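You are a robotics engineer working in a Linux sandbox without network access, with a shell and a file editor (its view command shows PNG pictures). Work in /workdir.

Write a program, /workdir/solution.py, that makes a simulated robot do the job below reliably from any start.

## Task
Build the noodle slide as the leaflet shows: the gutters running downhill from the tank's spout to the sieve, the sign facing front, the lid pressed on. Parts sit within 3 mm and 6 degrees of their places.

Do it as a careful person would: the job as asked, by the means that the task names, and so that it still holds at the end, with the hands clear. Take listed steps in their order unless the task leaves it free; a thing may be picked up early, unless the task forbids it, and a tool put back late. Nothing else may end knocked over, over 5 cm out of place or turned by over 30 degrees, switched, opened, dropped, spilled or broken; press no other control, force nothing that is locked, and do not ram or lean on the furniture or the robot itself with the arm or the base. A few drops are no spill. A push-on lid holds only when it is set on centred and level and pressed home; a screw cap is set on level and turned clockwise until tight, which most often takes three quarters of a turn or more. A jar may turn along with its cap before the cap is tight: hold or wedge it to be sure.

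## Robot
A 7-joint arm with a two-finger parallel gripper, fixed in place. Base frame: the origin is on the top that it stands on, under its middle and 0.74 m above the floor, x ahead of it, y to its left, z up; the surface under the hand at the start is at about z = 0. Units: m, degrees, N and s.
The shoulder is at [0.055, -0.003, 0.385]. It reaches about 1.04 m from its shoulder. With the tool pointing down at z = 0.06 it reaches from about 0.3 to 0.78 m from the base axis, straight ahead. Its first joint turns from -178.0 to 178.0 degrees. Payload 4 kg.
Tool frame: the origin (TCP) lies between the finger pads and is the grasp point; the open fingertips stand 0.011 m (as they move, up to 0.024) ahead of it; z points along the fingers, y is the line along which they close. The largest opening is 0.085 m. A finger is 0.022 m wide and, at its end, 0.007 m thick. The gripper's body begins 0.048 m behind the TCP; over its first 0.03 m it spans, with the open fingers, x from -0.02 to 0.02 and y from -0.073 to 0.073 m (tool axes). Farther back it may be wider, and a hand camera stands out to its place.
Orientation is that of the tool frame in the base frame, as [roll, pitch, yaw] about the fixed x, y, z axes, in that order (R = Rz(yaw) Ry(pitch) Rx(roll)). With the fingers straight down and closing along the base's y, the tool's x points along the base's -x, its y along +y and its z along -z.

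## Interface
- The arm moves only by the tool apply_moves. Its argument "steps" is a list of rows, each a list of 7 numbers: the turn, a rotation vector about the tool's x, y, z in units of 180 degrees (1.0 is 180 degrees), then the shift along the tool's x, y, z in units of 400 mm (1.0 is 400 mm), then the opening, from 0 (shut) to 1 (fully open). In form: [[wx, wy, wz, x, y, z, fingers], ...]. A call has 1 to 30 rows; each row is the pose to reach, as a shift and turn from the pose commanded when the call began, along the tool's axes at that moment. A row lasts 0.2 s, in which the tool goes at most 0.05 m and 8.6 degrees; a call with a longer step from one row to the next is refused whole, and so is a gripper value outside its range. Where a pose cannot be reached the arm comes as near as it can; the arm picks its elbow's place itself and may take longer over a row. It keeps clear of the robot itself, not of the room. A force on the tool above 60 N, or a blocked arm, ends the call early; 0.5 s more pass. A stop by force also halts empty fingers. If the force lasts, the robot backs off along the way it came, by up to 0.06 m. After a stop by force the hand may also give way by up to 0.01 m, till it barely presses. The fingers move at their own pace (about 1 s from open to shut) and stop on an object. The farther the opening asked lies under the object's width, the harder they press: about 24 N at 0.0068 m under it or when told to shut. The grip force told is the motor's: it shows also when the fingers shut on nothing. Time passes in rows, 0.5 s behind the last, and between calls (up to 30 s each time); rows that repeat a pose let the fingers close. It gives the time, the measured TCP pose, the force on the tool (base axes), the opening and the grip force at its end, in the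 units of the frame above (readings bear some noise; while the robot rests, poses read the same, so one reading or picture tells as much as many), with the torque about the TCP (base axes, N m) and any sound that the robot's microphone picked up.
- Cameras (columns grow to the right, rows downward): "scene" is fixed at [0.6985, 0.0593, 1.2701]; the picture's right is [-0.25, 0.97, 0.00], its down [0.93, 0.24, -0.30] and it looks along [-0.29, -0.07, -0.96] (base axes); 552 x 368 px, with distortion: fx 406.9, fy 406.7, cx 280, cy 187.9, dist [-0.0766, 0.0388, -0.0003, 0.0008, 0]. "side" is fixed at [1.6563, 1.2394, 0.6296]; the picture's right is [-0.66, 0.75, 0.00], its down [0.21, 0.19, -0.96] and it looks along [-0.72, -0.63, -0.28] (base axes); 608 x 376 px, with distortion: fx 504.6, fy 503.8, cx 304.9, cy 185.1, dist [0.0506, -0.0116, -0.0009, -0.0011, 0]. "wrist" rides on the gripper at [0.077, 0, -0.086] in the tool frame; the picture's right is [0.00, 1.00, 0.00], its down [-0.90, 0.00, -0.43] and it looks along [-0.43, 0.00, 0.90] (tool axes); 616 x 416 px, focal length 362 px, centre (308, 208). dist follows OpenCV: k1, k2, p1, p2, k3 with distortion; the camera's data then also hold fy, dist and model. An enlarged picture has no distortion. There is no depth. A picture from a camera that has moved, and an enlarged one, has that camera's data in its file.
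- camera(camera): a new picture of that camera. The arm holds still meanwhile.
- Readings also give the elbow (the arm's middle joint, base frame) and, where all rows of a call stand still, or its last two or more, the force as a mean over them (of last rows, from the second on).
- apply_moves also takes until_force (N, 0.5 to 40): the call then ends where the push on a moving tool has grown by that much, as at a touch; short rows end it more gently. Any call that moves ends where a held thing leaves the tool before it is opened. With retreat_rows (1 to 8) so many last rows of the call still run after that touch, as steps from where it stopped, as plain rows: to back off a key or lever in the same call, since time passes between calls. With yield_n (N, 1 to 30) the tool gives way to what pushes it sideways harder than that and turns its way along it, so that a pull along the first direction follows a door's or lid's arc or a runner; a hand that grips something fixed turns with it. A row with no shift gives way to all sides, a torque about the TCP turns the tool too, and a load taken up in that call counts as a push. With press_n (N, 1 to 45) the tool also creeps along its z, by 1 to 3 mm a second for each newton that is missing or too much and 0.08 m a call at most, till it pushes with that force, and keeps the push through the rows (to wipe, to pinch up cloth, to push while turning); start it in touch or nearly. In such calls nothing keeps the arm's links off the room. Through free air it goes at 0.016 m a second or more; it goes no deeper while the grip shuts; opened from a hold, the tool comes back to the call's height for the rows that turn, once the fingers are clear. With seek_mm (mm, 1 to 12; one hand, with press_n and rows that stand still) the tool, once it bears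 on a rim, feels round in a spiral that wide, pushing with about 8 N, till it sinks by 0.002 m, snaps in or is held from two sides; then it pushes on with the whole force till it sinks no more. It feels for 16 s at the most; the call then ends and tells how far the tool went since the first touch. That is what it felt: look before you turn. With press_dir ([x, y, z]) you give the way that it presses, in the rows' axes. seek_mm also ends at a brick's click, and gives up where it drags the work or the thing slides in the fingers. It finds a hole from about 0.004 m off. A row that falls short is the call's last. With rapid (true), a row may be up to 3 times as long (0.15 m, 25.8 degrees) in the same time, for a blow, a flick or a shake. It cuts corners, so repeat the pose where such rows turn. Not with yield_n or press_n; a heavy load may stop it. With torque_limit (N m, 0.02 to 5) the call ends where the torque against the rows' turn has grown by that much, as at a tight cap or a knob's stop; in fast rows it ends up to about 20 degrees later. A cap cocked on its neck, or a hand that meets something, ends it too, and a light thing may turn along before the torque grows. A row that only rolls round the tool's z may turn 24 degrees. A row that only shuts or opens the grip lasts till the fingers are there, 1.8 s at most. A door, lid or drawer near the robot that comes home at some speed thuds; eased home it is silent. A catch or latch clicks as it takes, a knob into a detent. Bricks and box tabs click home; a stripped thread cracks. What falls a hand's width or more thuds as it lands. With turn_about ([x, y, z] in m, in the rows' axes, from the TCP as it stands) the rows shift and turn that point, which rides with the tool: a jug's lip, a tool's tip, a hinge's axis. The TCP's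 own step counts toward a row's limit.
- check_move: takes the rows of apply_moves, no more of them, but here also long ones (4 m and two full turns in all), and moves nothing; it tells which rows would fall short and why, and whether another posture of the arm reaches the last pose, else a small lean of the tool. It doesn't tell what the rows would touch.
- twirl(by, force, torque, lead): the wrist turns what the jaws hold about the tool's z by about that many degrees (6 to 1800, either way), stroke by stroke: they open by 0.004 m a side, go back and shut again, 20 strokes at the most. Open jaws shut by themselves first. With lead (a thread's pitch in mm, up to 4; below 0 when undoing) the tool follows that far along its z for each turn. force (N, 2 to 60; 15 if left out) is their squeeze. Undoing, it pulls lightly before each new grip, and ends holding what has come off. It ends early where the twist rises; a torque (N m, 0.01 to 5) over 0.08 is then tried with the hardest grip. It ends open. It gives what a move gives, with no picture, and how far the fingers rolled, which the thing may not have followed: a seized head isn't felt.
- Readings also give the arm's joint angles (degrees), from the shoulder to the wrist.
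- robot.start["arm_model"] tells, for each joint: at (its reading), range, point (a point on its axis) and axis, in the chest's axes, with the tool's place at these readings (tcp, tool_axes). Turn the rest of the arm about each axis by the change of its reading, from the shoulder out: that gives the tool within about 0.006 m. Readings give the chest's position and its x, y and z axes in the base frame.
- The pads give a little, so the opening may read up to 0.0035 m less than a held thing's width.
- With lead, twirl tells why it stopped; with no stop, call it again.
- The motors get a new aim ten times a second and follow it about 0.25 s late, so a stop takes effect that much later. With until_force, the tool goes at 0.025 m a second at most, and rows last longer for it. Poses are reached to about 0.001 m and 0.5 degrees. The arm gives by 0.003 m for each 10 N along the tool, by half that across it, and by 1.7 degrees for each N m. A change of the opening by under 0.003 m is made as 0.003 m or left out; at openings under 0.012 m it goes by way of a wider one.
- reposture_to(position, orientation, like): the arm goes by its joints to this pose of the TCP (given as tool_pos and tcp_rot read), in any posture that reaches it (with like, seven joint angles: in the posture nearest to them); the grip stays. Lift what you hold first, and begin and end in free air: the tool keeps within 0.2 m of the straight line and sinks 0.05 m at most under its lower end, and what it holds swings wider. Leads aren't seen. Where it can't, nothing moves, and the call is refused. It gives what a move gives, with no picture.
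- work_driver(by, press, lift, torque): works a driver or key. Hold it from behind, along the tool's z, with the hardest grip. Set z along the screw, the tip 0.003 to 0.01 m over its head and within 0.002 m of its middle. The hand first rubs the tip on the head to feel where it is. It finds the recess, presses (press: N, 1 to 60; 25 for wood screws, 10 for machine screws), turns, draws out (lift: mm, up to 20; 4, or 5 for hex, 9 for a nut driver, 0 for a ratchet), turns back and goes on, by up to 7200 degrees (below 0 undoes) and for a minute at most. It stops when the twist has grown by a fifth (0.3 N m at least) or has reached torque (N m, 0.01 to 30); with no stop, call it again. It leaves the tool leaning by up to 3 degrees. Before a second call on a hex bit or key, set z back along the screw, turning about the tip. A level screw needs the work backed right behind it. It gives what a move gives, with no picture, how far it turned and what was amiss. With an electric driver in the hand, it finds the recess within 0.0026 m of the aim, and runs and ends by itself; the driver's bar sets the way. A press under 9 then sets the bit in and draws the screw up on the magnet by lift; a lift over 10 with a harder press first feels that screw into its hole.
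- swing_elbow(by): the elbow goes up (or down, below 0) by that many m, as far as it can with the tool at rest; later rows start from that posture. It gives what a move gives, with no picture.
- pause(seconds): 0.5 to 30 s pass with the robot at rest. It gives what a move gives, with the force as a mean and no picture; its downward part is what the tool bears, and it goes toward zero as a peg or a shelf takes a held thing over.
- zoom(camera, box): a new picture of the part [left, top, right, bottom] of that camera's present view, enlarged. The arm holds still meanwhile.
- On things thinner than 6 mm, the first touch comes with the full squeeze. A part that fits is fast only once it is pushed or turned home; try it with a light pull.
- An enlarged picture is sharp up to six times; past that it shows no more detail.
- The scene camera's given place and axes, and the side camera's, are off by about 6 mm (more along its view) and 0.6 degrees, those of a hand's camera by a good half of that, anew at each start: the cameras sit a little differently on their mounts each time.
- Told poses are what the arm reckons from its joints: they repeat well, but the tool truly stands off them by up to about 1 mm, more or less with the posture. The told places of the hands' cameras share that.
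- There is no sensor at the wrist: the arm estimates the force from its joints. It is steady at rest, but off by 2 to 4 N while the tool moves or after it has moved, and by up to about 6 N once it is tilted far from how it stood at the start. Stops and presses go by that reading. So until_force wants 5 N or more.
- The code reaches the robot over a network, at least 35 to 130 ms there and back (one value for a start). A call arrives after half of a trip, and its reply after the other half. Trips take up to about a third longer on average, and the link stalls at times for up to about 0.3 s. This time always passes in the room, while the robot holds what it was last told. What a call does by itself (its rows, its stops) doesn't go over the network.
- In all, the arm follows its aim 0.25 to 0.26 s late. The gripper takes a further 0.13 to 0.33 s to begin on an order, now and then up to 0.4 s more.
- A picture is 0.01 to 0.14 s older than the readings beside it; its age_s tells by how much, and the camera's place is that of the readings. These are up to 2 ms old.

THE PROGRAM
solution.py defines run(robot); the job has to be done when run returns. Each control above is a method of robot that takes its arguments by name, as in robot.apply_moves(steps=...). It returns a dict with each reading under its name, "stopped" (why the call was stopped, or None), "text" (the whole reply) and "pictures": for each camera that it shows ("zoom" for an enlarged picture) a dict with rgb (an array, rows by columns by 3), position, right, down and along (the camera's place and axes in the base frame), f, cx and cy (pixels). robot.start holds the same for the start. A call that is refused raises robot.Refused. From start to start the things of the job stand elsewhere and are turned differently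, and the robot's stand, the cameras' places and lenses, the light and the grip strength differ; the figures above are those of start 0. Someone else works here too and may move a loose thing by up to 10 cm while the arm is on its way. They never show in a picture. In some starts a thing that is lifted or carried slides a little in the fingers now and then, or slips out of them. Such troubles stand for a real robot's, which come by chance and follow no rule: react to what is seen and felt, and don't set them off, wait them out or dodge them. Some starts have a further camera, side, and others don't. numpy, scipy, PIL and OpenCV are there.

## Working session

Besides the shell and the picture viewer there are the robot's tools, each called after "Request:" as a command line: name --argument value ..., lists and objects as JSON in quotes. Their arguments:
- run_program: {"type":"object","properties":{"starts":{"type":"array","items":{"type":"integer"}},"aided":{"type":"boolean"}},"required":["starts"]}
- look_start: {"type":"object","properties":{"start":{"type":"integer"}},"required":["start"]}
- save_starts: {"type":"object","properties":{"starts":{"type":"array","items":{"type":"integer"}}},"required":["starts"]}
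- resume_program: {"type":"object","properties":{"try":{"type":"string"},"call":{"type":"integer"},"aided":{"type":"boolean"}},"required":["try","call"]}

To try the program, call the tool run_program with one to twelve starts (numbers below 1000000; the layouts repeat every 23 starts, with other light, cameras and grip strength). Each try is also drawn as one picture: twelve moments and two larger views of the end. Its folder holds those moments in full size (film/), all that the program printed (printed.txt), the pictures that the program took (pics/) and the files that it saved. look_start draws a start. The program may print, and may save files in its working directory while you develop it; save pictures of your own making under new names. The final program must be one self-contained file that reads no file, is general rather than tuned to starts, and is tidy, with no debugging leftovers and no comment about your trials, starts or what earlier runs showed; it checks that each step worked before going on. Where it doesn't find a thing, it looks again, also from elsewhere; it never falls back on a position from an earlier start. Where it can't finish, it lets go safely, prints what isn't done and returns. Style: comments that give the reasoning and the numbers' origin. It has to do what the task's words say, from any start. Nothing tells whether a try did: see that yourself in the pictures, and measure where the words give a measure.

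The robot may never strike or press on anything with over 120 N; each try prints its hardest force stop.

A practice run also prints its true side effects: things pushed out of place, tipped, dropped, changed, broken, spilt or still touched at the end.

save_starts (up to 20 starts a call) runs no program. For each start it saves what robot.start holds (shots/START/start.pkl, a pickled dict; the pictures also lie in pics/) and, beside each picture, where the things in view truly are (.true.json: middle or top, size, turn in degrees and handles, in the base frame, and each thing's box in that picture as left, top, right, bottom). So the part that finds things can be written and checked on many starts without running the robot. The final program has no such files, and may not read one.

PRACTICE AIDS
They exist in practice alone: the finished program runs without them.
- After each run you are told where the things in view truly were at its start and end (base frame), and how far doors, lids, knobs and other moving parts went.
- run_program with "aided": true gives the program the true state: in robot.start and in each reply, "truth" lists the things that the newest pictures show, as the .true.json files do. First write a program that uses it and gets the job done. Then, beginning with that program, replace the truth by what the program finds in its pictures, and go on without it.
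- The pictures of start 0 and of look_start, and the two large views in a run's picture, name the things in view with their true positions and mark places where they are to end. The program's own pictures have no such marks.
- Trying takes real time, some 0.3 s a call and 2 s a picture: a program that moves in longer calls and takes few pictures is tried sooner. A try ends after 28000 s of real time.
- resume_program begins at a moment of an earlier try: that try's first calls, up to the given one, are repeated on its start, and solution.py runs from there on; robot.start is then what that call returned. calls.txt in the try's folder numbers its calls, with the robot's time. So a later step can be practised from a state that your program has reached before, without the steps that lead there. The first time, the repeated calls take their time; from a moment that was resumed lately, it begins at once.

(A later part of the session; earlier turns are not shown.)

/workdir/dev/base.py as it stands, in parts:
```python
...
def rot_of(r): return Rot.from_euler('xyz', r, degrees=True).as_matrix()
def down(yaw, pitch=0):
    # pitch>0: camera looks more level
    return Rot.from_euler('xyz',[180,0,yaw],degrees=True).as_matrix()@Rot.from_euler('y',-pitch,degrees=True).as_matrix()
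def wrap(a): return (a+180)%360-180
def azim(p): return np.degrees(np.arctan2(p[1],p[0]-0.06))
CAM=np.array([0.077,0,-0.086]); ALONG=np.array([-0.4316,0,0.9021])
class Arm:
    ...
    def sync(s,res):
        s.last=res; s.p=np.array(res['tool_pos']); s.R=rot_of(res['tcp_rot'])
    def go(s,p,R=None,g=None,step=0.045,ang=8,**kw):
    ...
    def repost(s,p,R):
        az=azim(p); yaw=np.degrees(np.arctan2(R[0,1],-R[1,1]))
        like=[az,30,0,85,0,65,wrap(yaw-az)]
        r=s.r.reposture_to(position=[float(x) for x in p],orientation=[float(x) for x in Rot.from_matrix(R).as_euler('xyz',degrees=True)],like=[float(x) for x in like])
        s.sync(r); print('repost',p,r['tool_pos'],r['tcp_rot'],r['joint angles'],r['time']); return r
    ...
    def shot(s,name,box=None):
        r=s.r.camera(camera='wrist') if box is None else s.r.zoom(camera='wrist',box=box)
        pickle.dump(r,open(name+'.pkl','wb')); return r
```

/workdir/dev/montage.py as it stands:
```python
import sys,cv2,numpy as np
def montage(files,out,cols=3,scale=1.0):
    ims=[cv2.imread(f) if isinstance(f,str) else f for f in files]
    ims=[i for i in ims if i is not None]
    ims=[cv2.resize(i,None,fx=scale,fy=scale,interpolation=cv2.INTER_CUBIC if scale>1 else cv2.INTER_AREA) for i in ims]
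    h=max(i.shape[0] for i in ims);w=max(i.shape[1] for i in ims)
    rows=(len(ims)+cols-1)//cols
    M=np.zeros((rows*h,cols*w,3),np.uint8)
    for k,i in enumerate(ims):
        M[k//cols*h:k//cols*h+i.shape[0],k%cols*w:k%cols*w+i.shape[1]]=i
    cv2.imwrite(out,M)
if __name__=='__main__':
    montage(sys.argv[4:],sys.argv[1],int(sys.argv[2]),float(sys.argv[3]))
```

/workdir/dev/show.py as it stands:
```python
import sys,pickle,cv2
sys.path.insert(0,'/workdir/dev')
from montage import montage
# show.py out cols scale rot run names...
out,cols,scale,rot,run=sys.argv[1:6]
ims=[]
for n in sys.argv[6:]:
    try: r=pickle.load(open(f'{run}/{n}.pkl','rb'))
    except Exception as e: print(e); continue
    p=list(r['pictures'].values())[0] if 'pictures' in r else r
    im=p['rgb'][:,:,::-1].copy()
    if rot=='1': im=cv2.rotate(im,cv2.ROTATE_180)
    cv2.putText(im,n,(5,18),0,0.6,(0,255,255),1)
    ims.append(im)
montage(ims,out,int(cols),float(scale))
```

Request:
run_program --starts '[0,1,2,3]'

```text
start 0: the program ran to its end; ended at 43 s after 27 calls; force stops 0; side effects: none; picture: runs/007_start0/film.png
truly, at the start (base frame, m): slide board middle [0.314, -0.067, 0.016], turned 85.0 degrees; one ring bamboo pole middle [0.202, 0.496, 0.038], turned 119.0 degrees; two ring bamboo pole middle [-0.024, 0.459, 0.058], turned 28.0 degrees; three ring bamboo pole middle [0.2, 0.33, 0.085], turned 90.0 degrees; four ring bamboo pole middle [0.14, 0.39, 0.105], turned 90.0 degrees; five ring bamboo pole middle [0.14, 0.27, 0.125], turned 90.0 degrees; six ring bamboo pole middle [0.14, 0.33, 0.145], turned 90.0 degrees; bamboo gutter middle [0.546, -0.498, 0.024], turned -102.0 degrees; bamboo gutter middle [0.425, -0.448, 0.024], turned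 86.0 degrees; bamboo gutter middle [0.345, -0.426, 0.024], turned 90.0 degrees; bamboo gutter middle [0.261, -0.408, 0.024], turned 76.0 degrees; bamboo gutter middle [0.158, -0.41, 0.024], turned 91.0 degrees; wooden tub middle [0.318, 0.254, 0.018], turned 75.0 degrees; noodle sieve middle [0.309, 0.44, 0.018], turned -7.0 degrees; dipping cup middle [0.509, 0.145, 0.024], turned 45.0 degrees; dipping cup middle [0.519, 0.273, 0.024], turned 122.0 degrees
truly, at the end (base frame, m): slide board middle [0.314, -0.067, 0.016], turned 85.0 degrees; one ring bamboo pole middle [0.202, 0.496, 0.038], turned 119.0 degrees; two ring bamboo pole middle [-0.024, 0.459, 0.058], turned 28.0 degrees; three ring bamboo pole middle [0.2, 0.33, 0.085], turned 90.0 degrees; four ring bamboo pole middle [0.14, 0.39, 0.105], turned 90.0 degrees; five ring bamboo pole middle [0.14, 0.27, 0.125], turned 90.0 degrees; six ring bamboo pole middle [0.14, 0.33, 0.145], turned 90.0 degrees; bamboo gutter middle [0.546, -0.498, 0.024], turned -102.0 degrees; bamboo gutter middle [0.425, -0.448, 0.024], turned 86.0 degrees; bamboo gutter middle [0.345, -0.426, 0.024], turned 90.0 degrees; bamboo gutter middle [0.261, -0.408, 0.024], turned 76.0 degrees; bamboo gutter middle [0.158, -0.41, 0.024], turned 91.0 degrees; wooden tub middle [0.318, 0.254, 0.018], turned 75.0 degrees; noodle sieve middle [0.309, 0.44, 0.018], turned -7.0 degrees; dipping cup middle [0.509, 0.145, 0.024], turned 45.0 degrees; dipping cup middle [0.519, 0.273, 0.024], turned 122.0 degrees
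repost [np.float64(0.3306659095355405), np.float64(-0.39435479721775046), np.float64(0.5095049479617039)] [0.3309, -0.3942, 0.5097] [180.0, -25.0, -70.0] [-60.7, 5.7, -11.6, 86.9, 10.8, 64.3, -23.3] 6.7
repost [np.float64(0.33270894522849265), np.float64(6.239636036710394e-17), np.float64(0.509504947961704)] [0.3326, 0.0003, 0.5095] [-180.0, -25.2, 0.2] [-1.5, -24.2, -0.4, 110.4, -0.8, 68.6, 1.4] 11.5
repost [np.float64(0.28635447261424624), np.float64(0.3563652532718022), np.float64(0.509504947961704)] [0.2859, 0.3563, 0.5095] [179.7, -25.0, 60.2] [38.8, -2.8, -16.5, 95.4, -2.8, 62.3, 5.4] 15.6
repost [np.float64(0.11981319436927922), np.float64(0.4744363041368602), np.float64(0.4868421051232158)] [0.1194, 0.4744, 0.4864] [179.8, -15.2, 69.9] [71.7, 12.7, -17.9, 79.9, 9.3, 73.8, -20.4] 19.2
repost [np.float64(0.33908790360778374), np.float64(0.07387521355942248), np.float64(0.322882)] [0.3389, 0.0735, 0.3227] [179.8, 0.1, 85.2] [-8.9, 4.5, -25.0, 119.2, 2.4, 56.6, 67.8] 25.6
repost [np.float64(0.4719124786480667), np.float64(-0.02999999999999997), 0.3] [0.472, -0.0296, 0.2999] [-179.9, 10.0, -0.1] [-7.0, 27.4, -4.6, 92.0, 2.6, 70.6, 1.5] 31.0
repost [np.float64(0.32091209639221624), np.float64(-0.13387521355942245), np.float64(0.322882)] [0.3206, -0.1337, 0.3234] [179.9, 0.0, -95.1] [-44.9, 4.8, -18.8, 118.5, 1.9, 57.0, -69.9] 37.6
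repost [np.float64(0.35306312569630394), np.float64(-0.025994993753426465), np.float64(0.28116342212165296)] [0.3528, -0.0257, 0.2808] [179.9, -20.1, -29.8] [-26.6, -0.2, -33.3, 138.2, 25.7, 28.0, -57.9] 41.3

start 1: the program ran to its end; ended at 40 s after 25 calls; force stops 0; side effects: none; picture: runs/007_start1/film.png
truly, at the start (base frame, m): slide board middle [0.361, -0.032, 0.016], turned 91.0 degrees; one ring bamboo pole middle [0.408, 0.557, 0.038], turned 135.0 degrees; two ring bamboo pole middle [0.027, 0.411, 0.058], turned -106.0 degrees; three ring bamboo pole middle [0.2, 0.33, 0.085], turned 90.0 degrees; four ring bamboo pole middle [0.14, 0.39, 0.105], turned 90.0 degrees; five ring bamboo pole middle [0.14, 0.27, 0.125], turned 90.0 degrees; six ring bamboo pole middle [0.14, 0.33, 0.145], turned 90.0 degrees; bamboo gutter middle [0.496, -0.366, 0.024], turned -109.0 degrees; bamboo gutter middle [0.407, -0.398, 0.024], turned 89.0 degrees; bamboo gutter middle [0.32, -0.393, 0.024], turned 80.0 degrees; bamboo gutter middle [0.24, -0.433, 0.024], turned 90.0 degrees; bamboo gutter middle [0.148, -0.414, 0.024], turned -110.0 degrees; wooden tub middle [0.266, 0.56, 0.018], turned 85.0 degrees; noodle sieve middle [0.325, 0.408, 0.018], turned 62.0 degrees; dipping cup middle [0.151, 0.155, 0.024], turned -163.0 degrees; dipping cup middle [0.514, 0.309, 0.024], turned -145.0 degrees
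truly, at the end (base frame, m): slide board middle [0.361, -0.032, 0.016], turned 91.0 degrees; one ring bamboo pole middle [0.408, 0.557, 0.038], turned 135.0 degrees; two ring bamboo pole middle [0.027, 0.411, 0.058], turned -106.0 degrees; three ring bamboo pole middle [0.2, 0.33, 0.085], turned 90.0 degrees; four ring bamboo pole middle [0.14, 0.39, 0.105], turned 90.0 degrees; five ring bamboo pole middle [0.14, 0.27, 0.125], turned 90.0 degrees; six ring bamboo pole middle [0.14, 0.33, 0.145], turned 90.0 degrees; bamboo gutter middle [0.496, -0.366, 0.024], turned -109.0 degrees; bamboo gutter middle [0.407, -0.398, 0.024], turned 89.0 degrees; bamboo gutter middle [0.32, -0.393, 0.024], turned 80.0 degrees; bamboo gutter middle [0.24, -0.433, 0.024], turned 90.0 degrees; bamboo gutter middle [0.148, -0.414, 0.024], turned -110.0 degrees; wooden tub middle [0.266, 0.56, 0.018], turned 85.0 degrees; noodle sieve middle [0.325, 0.408, 0.018], turned 62.0 degrees; dipping cup middle [0.151, 0.155, 0.024], turned -163.0 degrees; dipping cup middle [0.514, 0.309, 0.024], turned -145.0 degrees
repost [np.float64(0.3306659095355405), np.float64(-0.39435479721775046), np.float64(0.5095049479617039)] [0.331, -0.395, 0.5101] [180.0, -25.0, -70.1] [-55.7, 5.6, -6.0, 86.8, 10.0, 64.3, -22.7] 10.1
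repost [np.float64(0.33270894522849265), np.float64(6.239636036710394e-17), np.float64(0.509504947961704)] [0.3328, 0.0005, 0.5096] [180.0, -24.9, -0.2] [-1.5, -24.0, -0.6, 110.2, -0.6, 68.9, 0.7] 14.8
repost [np.float64(0.28635447261424624), np.float64(0.3563652532718022), np.float64(0.509504947961704)] [0.2859, 0.3569, 0.509] [179.9, -24.9, 59.9] [37.8, -2.6, -17.4, 95.3, -2.9, 62.4, 5.3] 18.8
left2 it found no way there; nothing moved
repost [np.float64(0.33908790360778374), np.float64(0.07387521355942248), np.float64(0.322882)] [0.3392, 0.0737, 0.3226] [180.0, 0.0, 84.9] [-13.9, 5.0, -30.3, 119.0, 3.0, 56.7, 67.0] 23.9
repost [np.float64(0.4719124786480667), np.float64(-0.02999999999999997), 0.3] [0.4719, -0.0297, 0.3001] [179.8, 10.0, 0.0] [-6.8, 27.4, -4.6, 92.0, 2.9, 70.6, 1.4] 29.1
repost [np.float64(0.32091209639221624), np.float64(-0.13387521355942245), np.float64(0.322882)] [0.3212, -0.1341, 0.3226] [179.9, 0.1, -95.1] [-43.6, 5.0, -17.3, 118.4, 1.7, 57.0, -69.6] 35.4
repost [np.float64(0.35306312569630394), np.float64(-0.025994993753426465), np.float64(0.28116342212165296)] [0.3529, -0.0258, 0.2813] [180.0, -20.1, -29.7] [-25.3, -0.4, -31.9, 138.2, 25.3, 28.0, -57.3] 38.8

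start 2: the program ran to its end; ended at 43 s after 27 calls; force stops 0; side effects: none; picture: runs/007_start2/film.png
truly, at the start (base frame, m): slide board middle [0.303, -0.044, 0.016], turned 81.0 degrees; one ring bamboo pole middle [-0.004, 0.436, 0.038], turned -50.0 degrees; two ring bamboo pole middle [0.499, 0.353, 0.058], turned 176.0 degrees; three ring bamboo pole middle [0.2, 0.33, 0.085], turned 90.0 degrees; four ring bamboo pole middle [0.14, 0.39, 0.105], turned 90.0 degrees; five ring bamboo pole middle [0.14, 0.27, 0.125], turned 90.0 degrees; six ring bamboo pole middle [0.14, 0.33, 0.145], turned 90.0 degrees; bamboo gutter middle [0.534, -0.391, 0.024], turned 87.0 degrees; bamboo gutter middle [0.416, -0.404, 0.024], turned 84.0 degrees; bamboo gutter middle [0.34, -0.43, 0.024], turned 90.0 degrees; bamboo gutter middle [0.261, -0.382, 0.024], turned 89.0 degrees; bamboo gutter middle [0.151, -0.394, 0.024], turned 90.0 degrees; wooden tub middle [0.304, 0.299, 0.018], turned 100.0 degrees; noodle sieve middle [0.332, 0.463, 0.018], turned 101.0 degrees; dipping cup middle [0.52, -0.058, 0.024], turned -86.0 degrees; dipping cup middle [0.486, 0.243, 0.024], turned 147.0 degrees
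truly, at the end (base frame, m): slide board middle [0.303, -0.044, 0.016], turned 81.0 degrees; one ring bamboo pole middle [-0.004, 0.436, 0.038], turned -50.0 degrees; two ring bamboo pole middle [0.499, 0.353, 0.058], turned 176.0 degrees; three ring bamboo pole middle [0.2, 0.33, 0.085], turned 90.0 degrees; four ring bamboo pole middle [0.14, 0.39, 0.105], turned 90.0 degrees; five ring bamboo pole middle [0.14, 0.27, 0.125], turned 90.0 degrees; six ring bamboo pole middle [0.14, 0.33, 0.145], turned 90.0 degrees; bamboo gutter middle [0.534, -0.391, 0.024], turned 87.0 degrees; bamboo gutter middle [0.416, -0.404, 0.024], turned 84.0 degrees; bamboo gutter middle [0.34, -0.43, 0.024], turned 90.0 degrees; bamboo gutter middle [0.261, -0.382, 0.024], turned 89.0 degrees; bamboo gutter middle [0.151, -0.394, 0.024], turned 90.0 degrees; wooden tub middle [0.304, 0.299, 0.018], turned 100.0 degrees; noodle sieve middle [0.332, 0.463, 0.018], turned 101.0 degrees; dipping cup middle [0.52, -0.058, 0.024], turned -86.0 degrees; dipping cup middle [0.486, 0.243, 0.024], turned 147.0 degrees
repost [np.float64(0.3306659095355405), np.float64(-0.39435479721775046), np.float64(0.5095049479617039)] [0.3309, -0.3941, 0.5095] [-179.9, -25.0, -70.0] [-58.3, 5.6, -8.8, 86.9, 10.2, 64.3, -22.9] 7.0
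repost [np.float64(0.33270894522849265), np.float64(6.239636036710394e-17), np.float64(0.509504947961704)] [0.3324, 0.0001, 0.5095] [-179.9, -25.0, 0.1] [-1.2, -24.1, -0.2, 110.2, -0.7, 68.9, 1.2] 12.1
repost [np.float64(0.28635447261424624), np.float64(0.3563652532718022), np.float64(0.509504947961704)] [0.286, 0.3568, 0.5095] [179.9, -25.0, 59.8] [37.6, -2.7, -17.8, 95.3, -2.8, 62.3, 4.9] 15.9
repost [np.float64(0.11981319436927922), np.float64(0.4744363041368602), np.float64(0.4868421051232158)] [0.1195, 0.4746, 0.4862] [179.9, -14.9, 70.0] [72.0, 12.9, -17.4, 79.6, 9.0, 74.1, -20.0] 19.7
repost [np.float64(0.33908790360778374), np.float64(0.07387521355942248), np.float64(0.322882)] [0.3388, 0.0736, 0.3224] [179.9, -0.2, 84.7] [-12.6, 4.8, -28.6, 119.2, 2.5, 56.5, 67.4] 26.1
repost [np.float64(0.4719124786480667), np.float64(-0.02999999999999997), 0.3] [0.4718, -0.0306, 0.3003] [-180.0, 10.0, -0.1] [-6.6, 27.4, -4.0, 92.0, 2.4, 70.7, 1.8] 31.5
repost [np.float64(0.32091209639221624), np.float64(-0.13387521355942245), np.float64(0.322882)] [0.3206, -0.1338, 0.3233] [-179.8, 0.1, -94.7] [-41.5, 4.5, -14.8, 118.8, 1.2, 56.7, -68.7] 38.0
repost [np.float64(0.35306312569630394), np.float64(-0.025994993753426465), np.float64(0.28116342212165296)] [0.3528, -0.026, 0.2812] [-180.0, -20.2, -29.8] [-23.0, -0.4, -29.8, 138.4, 25.7, 27.9, -57.9] 41.5

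start 3: the program ran to its end; ended at 41 s after 27 calls; force stops 0; side effects: none; picture: runs/007_start3/film.png
truly, at the start (base frame, m): slide board middle [0.363, -0.06, 0.016], turned -96.0 degrees; one ring bamboo pole middle [0.231, 0.588, 0.038], turned -88.0 degrees; two ring bamboo pole middle [0.034, 0.409, 0.058], turned 174.0 degrees; three ring bamboo pole middle [0.2, 0.33, 0.085], turned 90.0 degrees; four ring bamboo pole middle [0.14, 0.39, 0.105], turned 90.0 degrees; five ring bamboo pole middle [0.14, 0.27, 0.125], turned 90.0 degrees; six ring bamboo pole middle [0.14, 0.33, 0.145], turned 90.0 degrees; bamboo gutter middle [0.488, -0.416, 0.024], turned 105.0 degrees; bamboo gutter middle [0.39, -0.401, 0.024], turned 93.0 degrees; bamboo gutter middle [0.314, -0.426, 0.024], turned 94.0 degrees; bamboo gutter middle [0.231, -0.411, 0.024], turned 95.0 degrees; bamboo gutter middle [0.14, -0.385, 0.024], turned 90.0 degrees; wooden tub middle [0.328, 0.295, 0.018], turned 26.0 degrees; noodle sieve middle [0.294, 0.475, 0.018], turned 101.0 degrees; dipping cup middle [0.453, 0.341, 0.024], turned 137.0 degrees; dipping cup middle [0.4, 0.456, 0.024], turned -7.0 degrees
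truly, at the end (base frame, m): slide board middle [0.363, -0.06, 0.016], turned -96.0 degrees; one ring bamboo pole middle [0.231, 0.588, 0.038], turned -88.0 degrees; two ring bamboo pole middle [0.034, 0.409, 0.058], turned 174.0 degrees; three ring bamboo pole middle [0.2, 0.33, 0.085], turned 90.0 degrees; four ring bamboo pole middle [0.14, 0.39, 0.105], turned 90.0 degrees; five ring bamboo pole middle [0.14, 0.27, 0.125], turned 90.0 degrees; six ring bamboo pole middle [0.14, 0.33, 0.145], turned 90.0 degrees; bamboo gutter middle [0.488, -0.416, 0.024], turned 105.0 degrees; bamboo gutter middle [0.39, -0.401, 0.024], turned 93.0 degrees; bamboo gutter middle [0.314, -0.426, 0.024], turned 94.0 degrees; bamboo gutter middle [0.231, -0.411, 0.024], turned 95.0 degrees; bamboo gutter middle [0.14, -0.385, 0.024], turned 90.0 degrees; wooden tub middle [0.328, 0.295, 0.018], turned 26.0 degrees; noodle sieve middle [0.294, 0.475, 0.018], turned 101.0 degrees; dipping cup middle [0.453, 0.341, 0.024], turned 137.0 degrees; dipping cup middle [0.4, 0.456, 0.024], turned -7.0 degrees
repost [np.float64(0.3306659095355405), np.float64(-0.39435479721775046), np.float64(0.5095049479617039)] [0.3312, -0.3946, 0.5093] [179.9, -25.0, -69.9] [-57.4, 5.7, -8.0, 86.8, 10.3, 64.3, -22.9] 6.5
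repost [np.float64(0.33270894522849265), np.float64(6.239636036710394e-17), np.float64(0.509504947961704)] [0.3325, -0.0, 0.5096] [180.0, -25.2, 0.0] [-1.6, -24.3, -0.6, 110.4, -0.7, 68.6, 1.0] 11.1
repost [np.float64(0.28635447261424624), np.float64(0.3563652532718022), np.float64(0.509504947961704)] [0.2854, 0.357, 0.5101] [180.0, -25.1, 60.1] [37.2, -2.8, -17.9, 95.4, -3.3, 62.3, 5.7] 14.8
repost [np.float64(0.11981319436927922), np.float64(0.4744363041368602), np.float64(0.4868421051232158)] [0.1192, 0.4747, 0.4867] [179.9, -14.9, 69.9] [73.3, 12.8, -15.8, 79.5, 8.5, 74.2, -19.8] 18.2
repost [np.float64(0.33908790360778374), np.float64(0.07387521355942248), np.float64(0.322882)] [0.3396, 0.0739, 0.3235] [179.9, -0.1, 85.0] [-10.4, 4.6, -26.5, 119.0, 2.4, 56.8, 67.7] 24.5
repost [np.float64(0.4719124786480667), np.float64(-0.02999999999999997), 0.3] [0.4718, -0.0298, 0.2998] [179.9, 10.1, 0.0] [-6.6, 27.4, -4.3, 92.0, 2.7, 70.7, 1.5] 29.7
repost [np.float64(0.32091209639221624), np.float64(-0.13387521355942245), np.float64(0.322882)] [0.3209, -0.1335, 0.3229] [-180.0, -0.1, -95.2] [-40.4, 4.6, -14.0, 118.8, 1.4, 56.7, -69.5] 36.0
repost [np.float64(0.35306312569630394), np.float64(-0.025994993753426465), np.float64(0.28116342212165296)] [0.3523, -0.0258, 0.2819] [-179.9, -20.1, -29.8] [-22.3, -0.5, -28.9, 138.3, 25.0, 28.0, -57.2] 39.4
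```

```bash
cd /workdir; python3 - <<'E'
import sys,pickle,cv2
sys.path.insert(0,'dev')
from montage import montage
ims=[]
for s in (0,2,3):
    for n in ('right','left','left2'):
        r=pickle.load(open(f'runs/007_start{s}/{n}.pkl','rb'))
        ims.append(r['pictures']['wrist']['rgb'][:,:,::-1].copy())
for n in ('c1','c2','c4'):
    r=pickle.load(open(f'runs/007_start0/{n}.pkl','rb'))
    ims.append(r['pictures']['wrist']['rgb'][:,:,::-1].copy())
montage(ims,'view/a.png',3,1)
E
```

```text
(no output)
```

View /workdir/view/a.png

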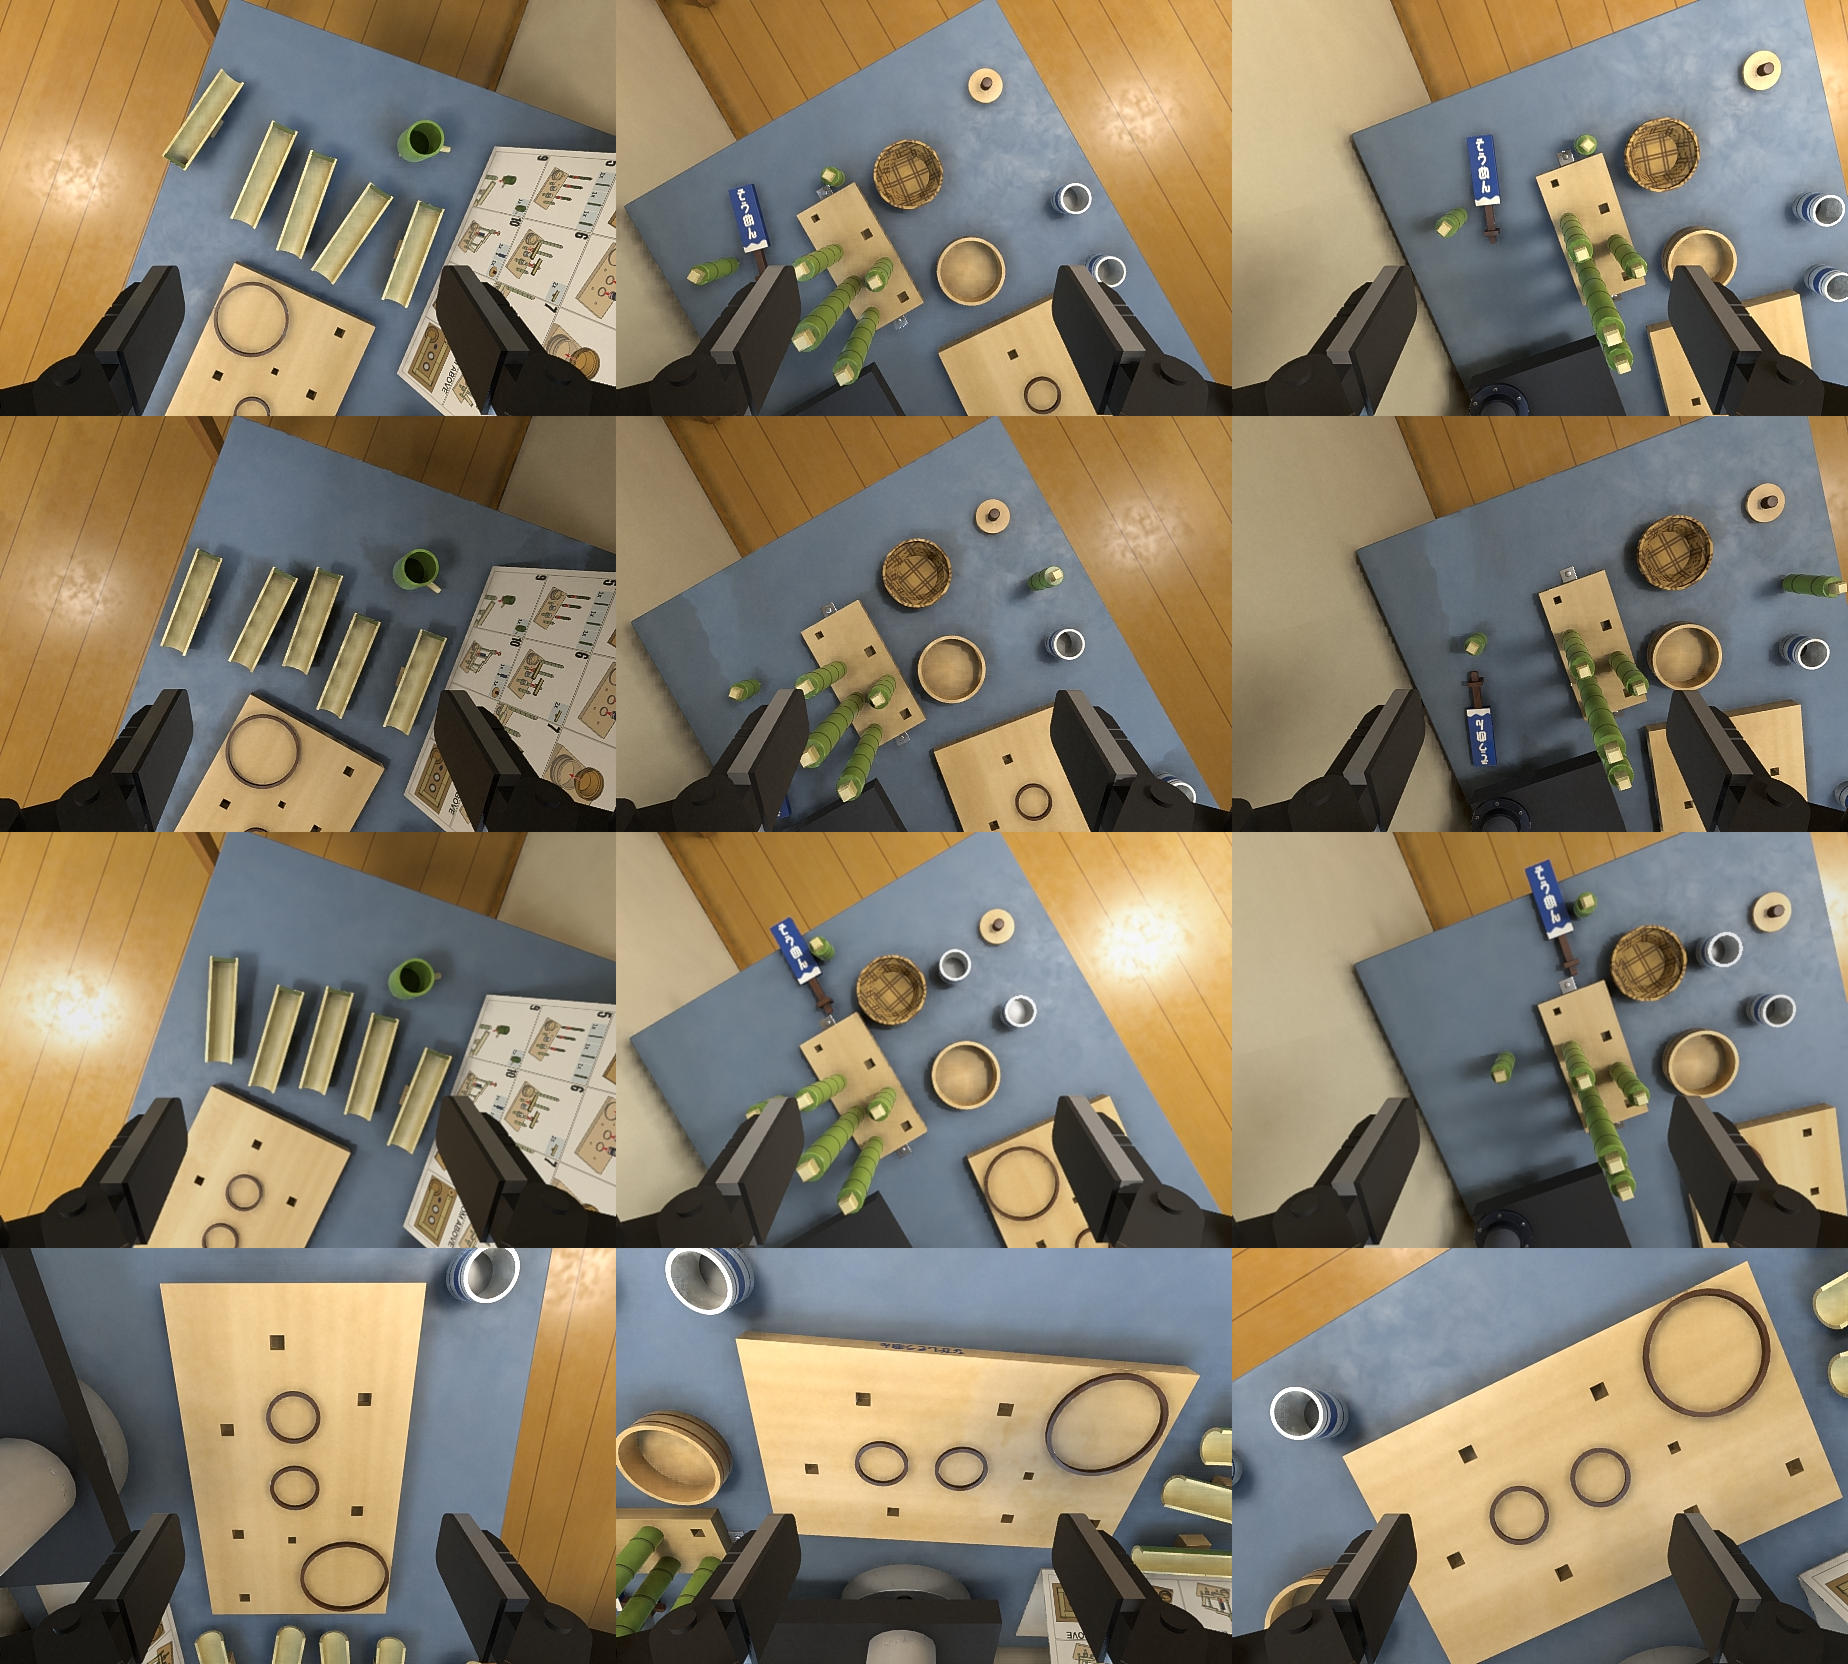

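```bash
cd /workdir; cat > dev/geo.py <<'E'
import numpy as np, cv2, pickle
np.set_printoptions(precision=4,suppress=True,linewidth=160)
def load(run,name):
    r=pickle.load(open(f'/workdir/runs/{run}/{name}.pkl','rb'))
    return r, list(r['pictures'].values())[0]
def proj(p,X):
    d=np.asarray(X)-p['position']; z=d@p['along']
    x=d@p['right']/z; y=d@p['down']/z
    if 'dist' in p:
        k1,k2,p1,p2,k3=p['dist']; r2=x*x+y*y; s=1+k1*r2+k2*r2*r2
        x,y=x*s+2*p1*x*y+p2*(r2+2*x*x), y*s+p1*(r2+2*y*y)+2*p2*x*y
    return np.stack([p['f']*x+p['cx'],p.get('fy',p['f'])*y+p['cy']],-1)
def ray(p,u,v): 
    return p['along']+p['right']*(u-p['cx'])/p['f']+p['down']*(v-p['cy'])/p['f']
def onz(p,u,v,z):
    d=ray(p,u,v); return p['position']+d*(z-p['position'][2])/d[2]
def ortho(p,o,ex,ey,xr,yr,res,grid=None):
    xs=np.arange(xr[0],xr[1],res); ys=np.arange(yr[1],yr[0],-res)
    X=np.array(o)+xs[None,:,None]*np.array(ex)+ys[:,None,None]*np.array(ey)
    uv=proj(p,X).astype(np.float32)-0.5
    im=cv2.remap(p['rgb'][:,:,::-1],uv[...,0],uv[...,1],cv2.INTER_CUBIC)
    if grid:
        ov=im.copy()
        for g in np.arange(np.ceil(xr[0]/grid)*grid,xr[1],grid):
            c=int(round((g-xr[0])/res)); cv2.line(ov,(c,0),(c,im.shape[0]),(255,0,255),1); cv2.putText(im,f'{g*1000:.0f}',(c+2,12),0,0.4,(0,255,255),1); cv2.putText(ov,f'{g*1000:.0f}',(c+2,12),0,0.4,(0,255,255),1)
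        for g in np.arange(np.ceil(yr[0]/grid)*grid,yr[1],grid):
            c=int(round((yr[1]-g)/res)); cv2.line(ov,(0,c),(im.shape[1],c),(255,0,255),1); cv2.putText(im,f'{g*1000:.0f}',(2,c-2),0,0.4,(0,255,255),1); cv2.putText(ov,f'{g*1000:.0f}',(2,c-2),0,0.4,(0,255,255),1)
        im=cv2.addWeighted(im,0.65,ov,0.35,0)
    return im
E
cat dev/base.py > solution.py; cat >> solution.py <<'E'
def run(robot):
    a=Arm(robot)
    def v(name,t,yaw,pitch,dist,w=None,safe=0.36):
        try:
            R=down(yaw,pitch); p=np.array(t)-R@ALONG*dist-R@CAM
            az=azim(p); like=[az,30,0,85,0,65,wrap(yaw-az)]
            if a.p[2]<safe-0.02: a.go([a.p[0],a.p[1],safe])
            a.sync(robot.reposture_to(position=[float(p[0]),float(p[1]),float(max(safe,p[2]))],orientation=[float(x) for x in Rot.from_matrix(R).as_euler('xyz',degrees=True)],like=[float(x) for x in like]))
            if p[2]<safe: a.go(p,R)
            robot.pause(seconds=0.5)
            if w is None: a.shot(name)
            else:
                h=w/2*362/dist; a.shot(name,[308-h,208-h*416/616,308+h,208+h*416/616])
        except robot.Refused as e: print(name,e)
    B=[0.363,-0.06,0.03]
    v('c1',B,85,0,0.42); v('c2',B,0,10,0.40); v('c3',B,-95,0,0.42); v('c4',[0.38,-0.06,0.03],-30,-20,0.38); v('c5',B,140,0,0.40); v('c6',B,-150,0,0.36)
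    v('b1',[0.37,-0.17,0.032],0,-20,0.36,0.28); v('b2',[0.37,0.06,0.032],0,-20,0.36,0.28)
    v('b3',[0.32,0.09,0.032],80,25,0.28,0.16); v('b4',[0.36,-0.06,0.032],0,30,0.25,0.12)
    for n,t in (('tub',[0.328,0.295,0.02]),('sieve',[0.294,0.475,0.02])):
        v(n+'1',t,30,-20,0.25,0.2); v(n+'2',t,-10,25,0.25,0.17)
    v('sieve3',[0.294,0.475,0.02],-60,45,0.30,0.17)
    v('cup1',[0.453,0.341,0.03],30,-20,0.25,0.10); v('cup2',[0.453,0.341,0.03],-80,35,0.25,0.12)
    v('lid1',[0.51,0.52,0.01],30,-20,0.25,0.10); v('lid2',[0.51,0.52,0.01],-90,48,0.3,0.10);v('lid3',[0.51,0.52,0.01],160,35,0.25,0.10)
    v('one1',[0.231,0.588,0.05],30,-20,0.25,0.10); v('one2',[0.231,0.588,0.04],-30,35,0.25,0.15)
    v('two1',[0.034,0.409,0.06],90,30,0.3,0.2,safe=0.42)
    v('sign1',[0.19,0.59,0.005],60,-20,0.30,0.26); v('sign2',[0.19,0.59,0.005],175,40,0.27,0.18,safe=0.42)
    v('rack1',[0.16,0.34,0.15],0,30,0.42,0.45,safe=0.42); v('rack2',[0.16,0.34,0.05],30,0,0.48,0.3,safe=0.42)
    v('mid',[0.36,0,0],0,-25,0.62)
    G=[0.488,-0.416,0.03]
    v('g1',G,15,-20,0.25,0.2); v('g2',[0.14,-0.385,0.03],0,30,0.25,0.2); v('g3',G,105,35,0.3,0.15); v('g4',G,-165,35,0.25,0.2)
    T=[0.27,-0.585,0.04]
    v('t1',T,-70,-20,0.28,0.16); v('t2',T,15,35,0.28,0.18); v('t3',T,-90,20,0.28,0.18); v('t4',T,160,45,0.28,0.18)
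    a.go([a.p[0],a.p[1],0.4]); a.repost([0.5,0.1,0.3],down(-49))
    for g in (1.0,0.6,0.3):
        a.go(a.p,g=g); robot.pause(seconds=1)
        r=robot.camera(camera='side'); p=r['pictures']['side']; d=a.p+[0,0,0.13]-p['position']; u=p['cx']+p['f']*(d@p['right'])/(d@p['along']); w=p['cy']+p['f']*(d@p['down'])/(d@p['along'])
        pickle.dump(robot.zoom(camera='side',box=[u-70,w-60,u+70,w+60]),open(f'hand{int(g*10)}a.pkl','wb'))
    a.repost([0.5,0.1,0.3],down(41))
    for g in (1.0,0.6,0.3):
        a.go(a.p,g=g); robot.pause(seconds=1)
        pickle.dump(robot.zoom(camera='side',box=[u-70,w-60,u+70,w+60]),open(f'hand{int(g*10)}b.pkl','wb'))
        a.shot(f'fing{int(g*10)}')
E
```

```text
(no output)
```

Request:
run_program --starts '[3]'

```text
start 3: the program ran to its end; ended at 323 s after 183 calls; force stops 0; side effects: none; picture: runs/008_start3/film.png
truly, at the start (base frame, m): slide board middle [0.363, -0.06, 0.016], turned -96.0 degrees; one ring bamboo pole middle [0.231, 0.588, 0.038], turned -88.0 degrees; two ring bamboo pole middle [0.034, 0.409, 0.058], turned 174.0 degrees; three ring bamboo pole middle [0.2, 0.33, 0.085], turned 90.0 degrees; four ring bamboo pole middle [0.14, 0.39, 0.105], turned 90.0 degrees; five ring bamboo pole middle [0.14, 0.27, 0.125], turned 90.0 degrees; six ring bamboo pole middle [0.14, 0.33, 0.145], turned 90.0 degrees; bamboo gutter middle [0.488, -0.416, 0.024], turned 105.0 degrees; bamboo gutter middle [0.39, -0.401, 0.024], turned 93.0 degrees; bamboo gutter middle [0.314, -0.426, 0.024], turned 94.0 degrees; bamboo gutter middle [0.231, -0.411, 0.024], turned 95.0 degrees; bamboo gutter middle [0.14, -0.385, 0.024], turned 90.0 degrees; wooden tub middle [0.328, 0.295, 0.018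], turned 26.0 degrees; noodle sieve middle [0.294, 0.475, 0.018], turned 101.0 degrees; dipping cup middle [0.453, 0.341, 0.024], turned 137.0 degrees; dipping cup middle [0.4, 0.456, 0.024], turned -7.0 degrees
truly, at the end (base frame, m): slide board middle [0.363, -0.06, 0.016], turned -96.0 degrees; one ring bamboo pole middle [0.231, 0.588, 0.038], turned -88.0 degrees; two ring bamboo pole middle [0.034, 0.409, 0.058], turned 174.0 degrees; three ring bamboo pole middle [0.2, 0.33, 0.085], turned 90.0 degrees; four ring bamboo pole middle [0.14, 0.39, 0.105], turned 90.0 degrees; five ring bamboo pole middle [0.14, 0.27, 0.125], turned 90.0 degrees; six ring bamboo pole middle [0.14, 0.33, 0.145], turned 90.0 degrees; bamboo gutter middle [0.488, -0.416, 0.024], turned 105.0 degrees; bamboo gutter middle [0.39, -0.401, 0.024], turned 93.0 degrees; bamboo gutter middle [0.314, -0.426, 0.024], turned 94.0 degrees; bamboo gutter middle [0.231, -0.411, 0.024], turned 95.0 degrees; bamboo gutter middle [0.14, -0.385, 0.024], turned 90.0 degrees; wooden tub middle [0.328, 0.295, 0.018], turned 26.0 degrees; noodle sieve middle [0.294, 0.475, 0.018], turned 101.0 degrees; dipping cup middle [0.453, 0.341, 0.024], turned 137.0 degrees; dipping cup middle [0.4, 0.456, 0.024], turned -7.0 degrees
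c4 it found no way there; nothing moved
two1 it found no way there; nothing moved
sign2 it found no way there; nothing moved
t2 it found no way there; nothing moved
t3 it found no way there; nothing moved
repost [0.5, 0.1, 0.3] [0.5, 0.0995, 0.2994] [-180.0, 0.2, -49.0] [12.5, 25.2, 0.1, 94.7, -0.2, 60.2, -61.3] 299.6
repost [0.5, 0.1, 0.3] [0.4998, 0.0999, 0.2992] [179.9, 0.1, 40.8] [5.9, 25.7, -9.8, 94.5, 5.0, 60.2, 23.6] 313.7
```

```bash
cd /workdir; python3 dev/show.py view/b.png 4 0.75 1 runs/008_start3 b1 b2 b3 b4 tub1 tub2 sieve1 sieve2 sieve3 cup1 cup2 lid1 lid2 lid3 one1 one2 two1 sign1 sign2 rack1 rack2 g1 g2 g3 g4 t1 t2 t3
```

```text
[Errno 2] No such file or directory: 'runs/008_start3/two1.pkl'
[Errno 2] No such file or directory: 'runs/008_start3/sign2.pkl'
[Errno 2] No such file or directory: 'runs/008_start3/t2.pkl'
[Errno 2] No such file or directory: 'runs/008_start3/t3.pkl'
```

View /workdir/view/b.png

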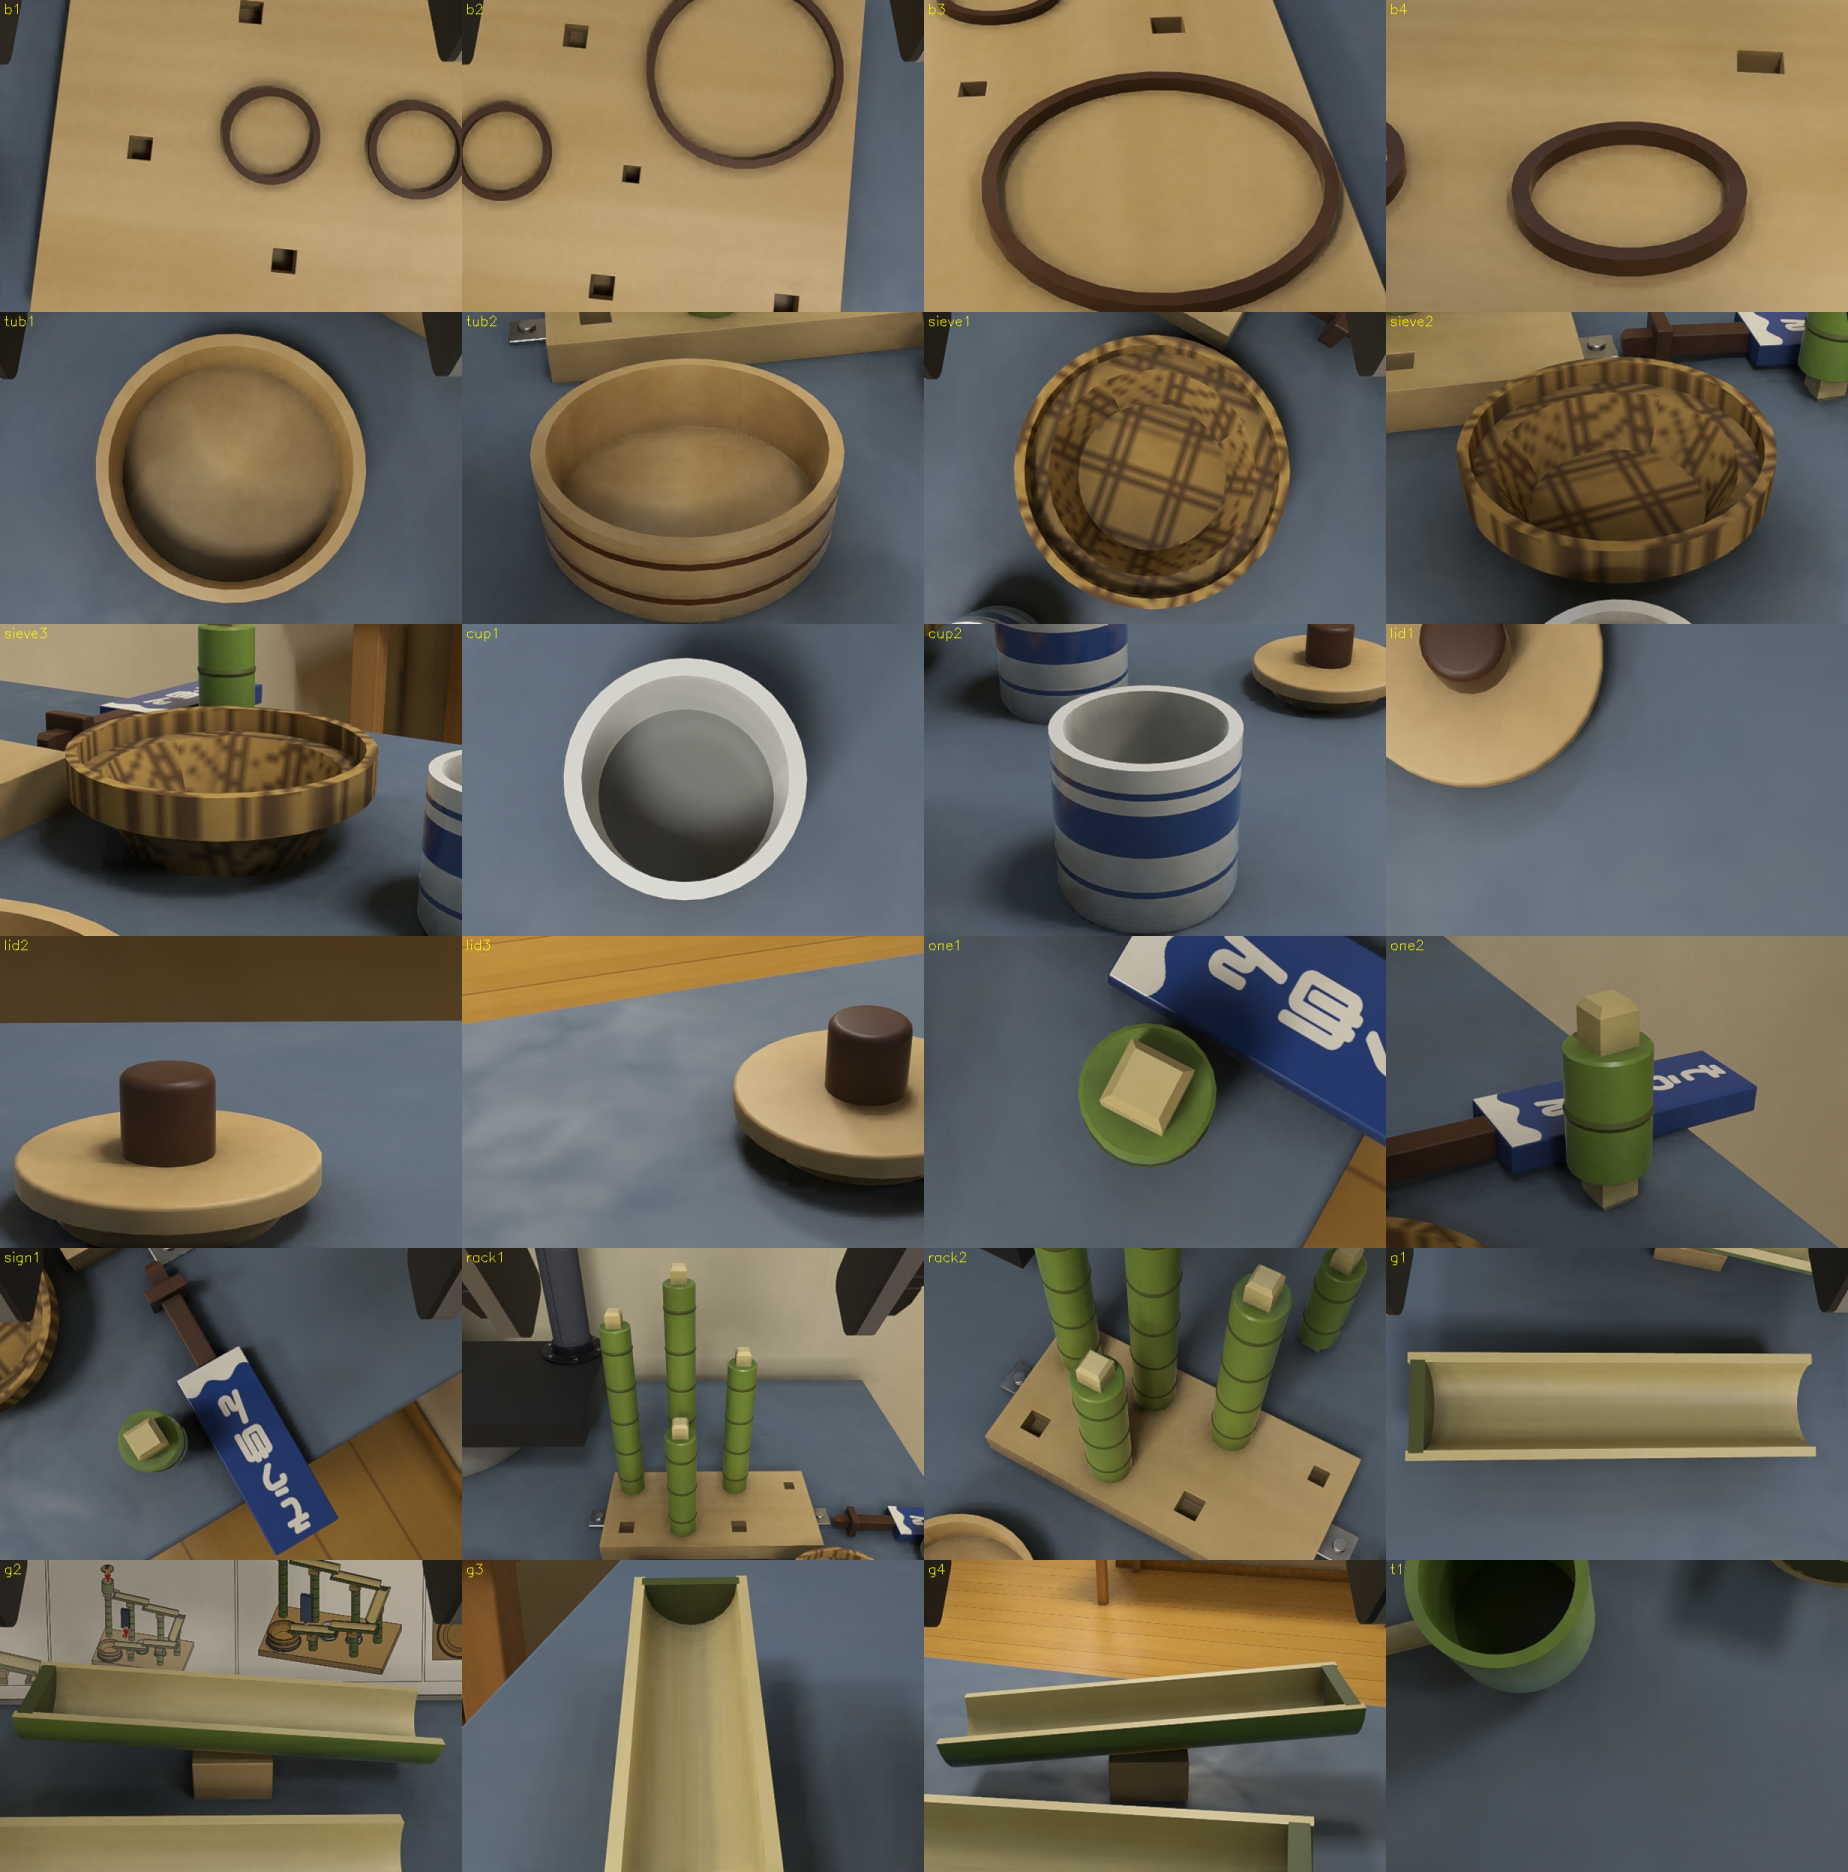

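```bash
cd /workdir; python3 - <<'E'
import sys; sys.path.insert(0,'dev')
from geo import *; from montage import montage; from base import rot_of
ims=[]
for n in ('hand10a','hand6a','hand3a','hand10b','hand6b'):
    r,p=load('008_start3',n); R=rot_of(r['tcp_rot'])
    ex=R[:,1] if abs(R[:,1]@p['right'])>0.7 else R[:,0]
    im=ortho(p,r['tool_pos'],ex,-R[:,2],(-0.12,0.12),(-0.04,0.28),0.0005,0.02); ims.append(im); print(n,r['finger_gap'],ex@p['right'])
r,p=load('008_start3','fing6'); ims.append(cv2.resize(p['rgb'][:,:,::-1],(480,324)))
montage(ims,'view/a.png',3,1)
r,p=load('008_start3','mid'); a=np.radians(-96)
im=ortho(p,[0.363,-0.06,0.032],[np.cos(a),np.sin(a),0],[-np.sin(a),np.cos(a),0],(-0.24,0.24),(-0.14,0.14),0.0004,0.02)
cv2.imwrite('view/b.png',im)
E
```

```text
Traceback (most recent call last):
  File "<stdin>", line 5, in <module>
KeyError: 'tcp_rot'
```

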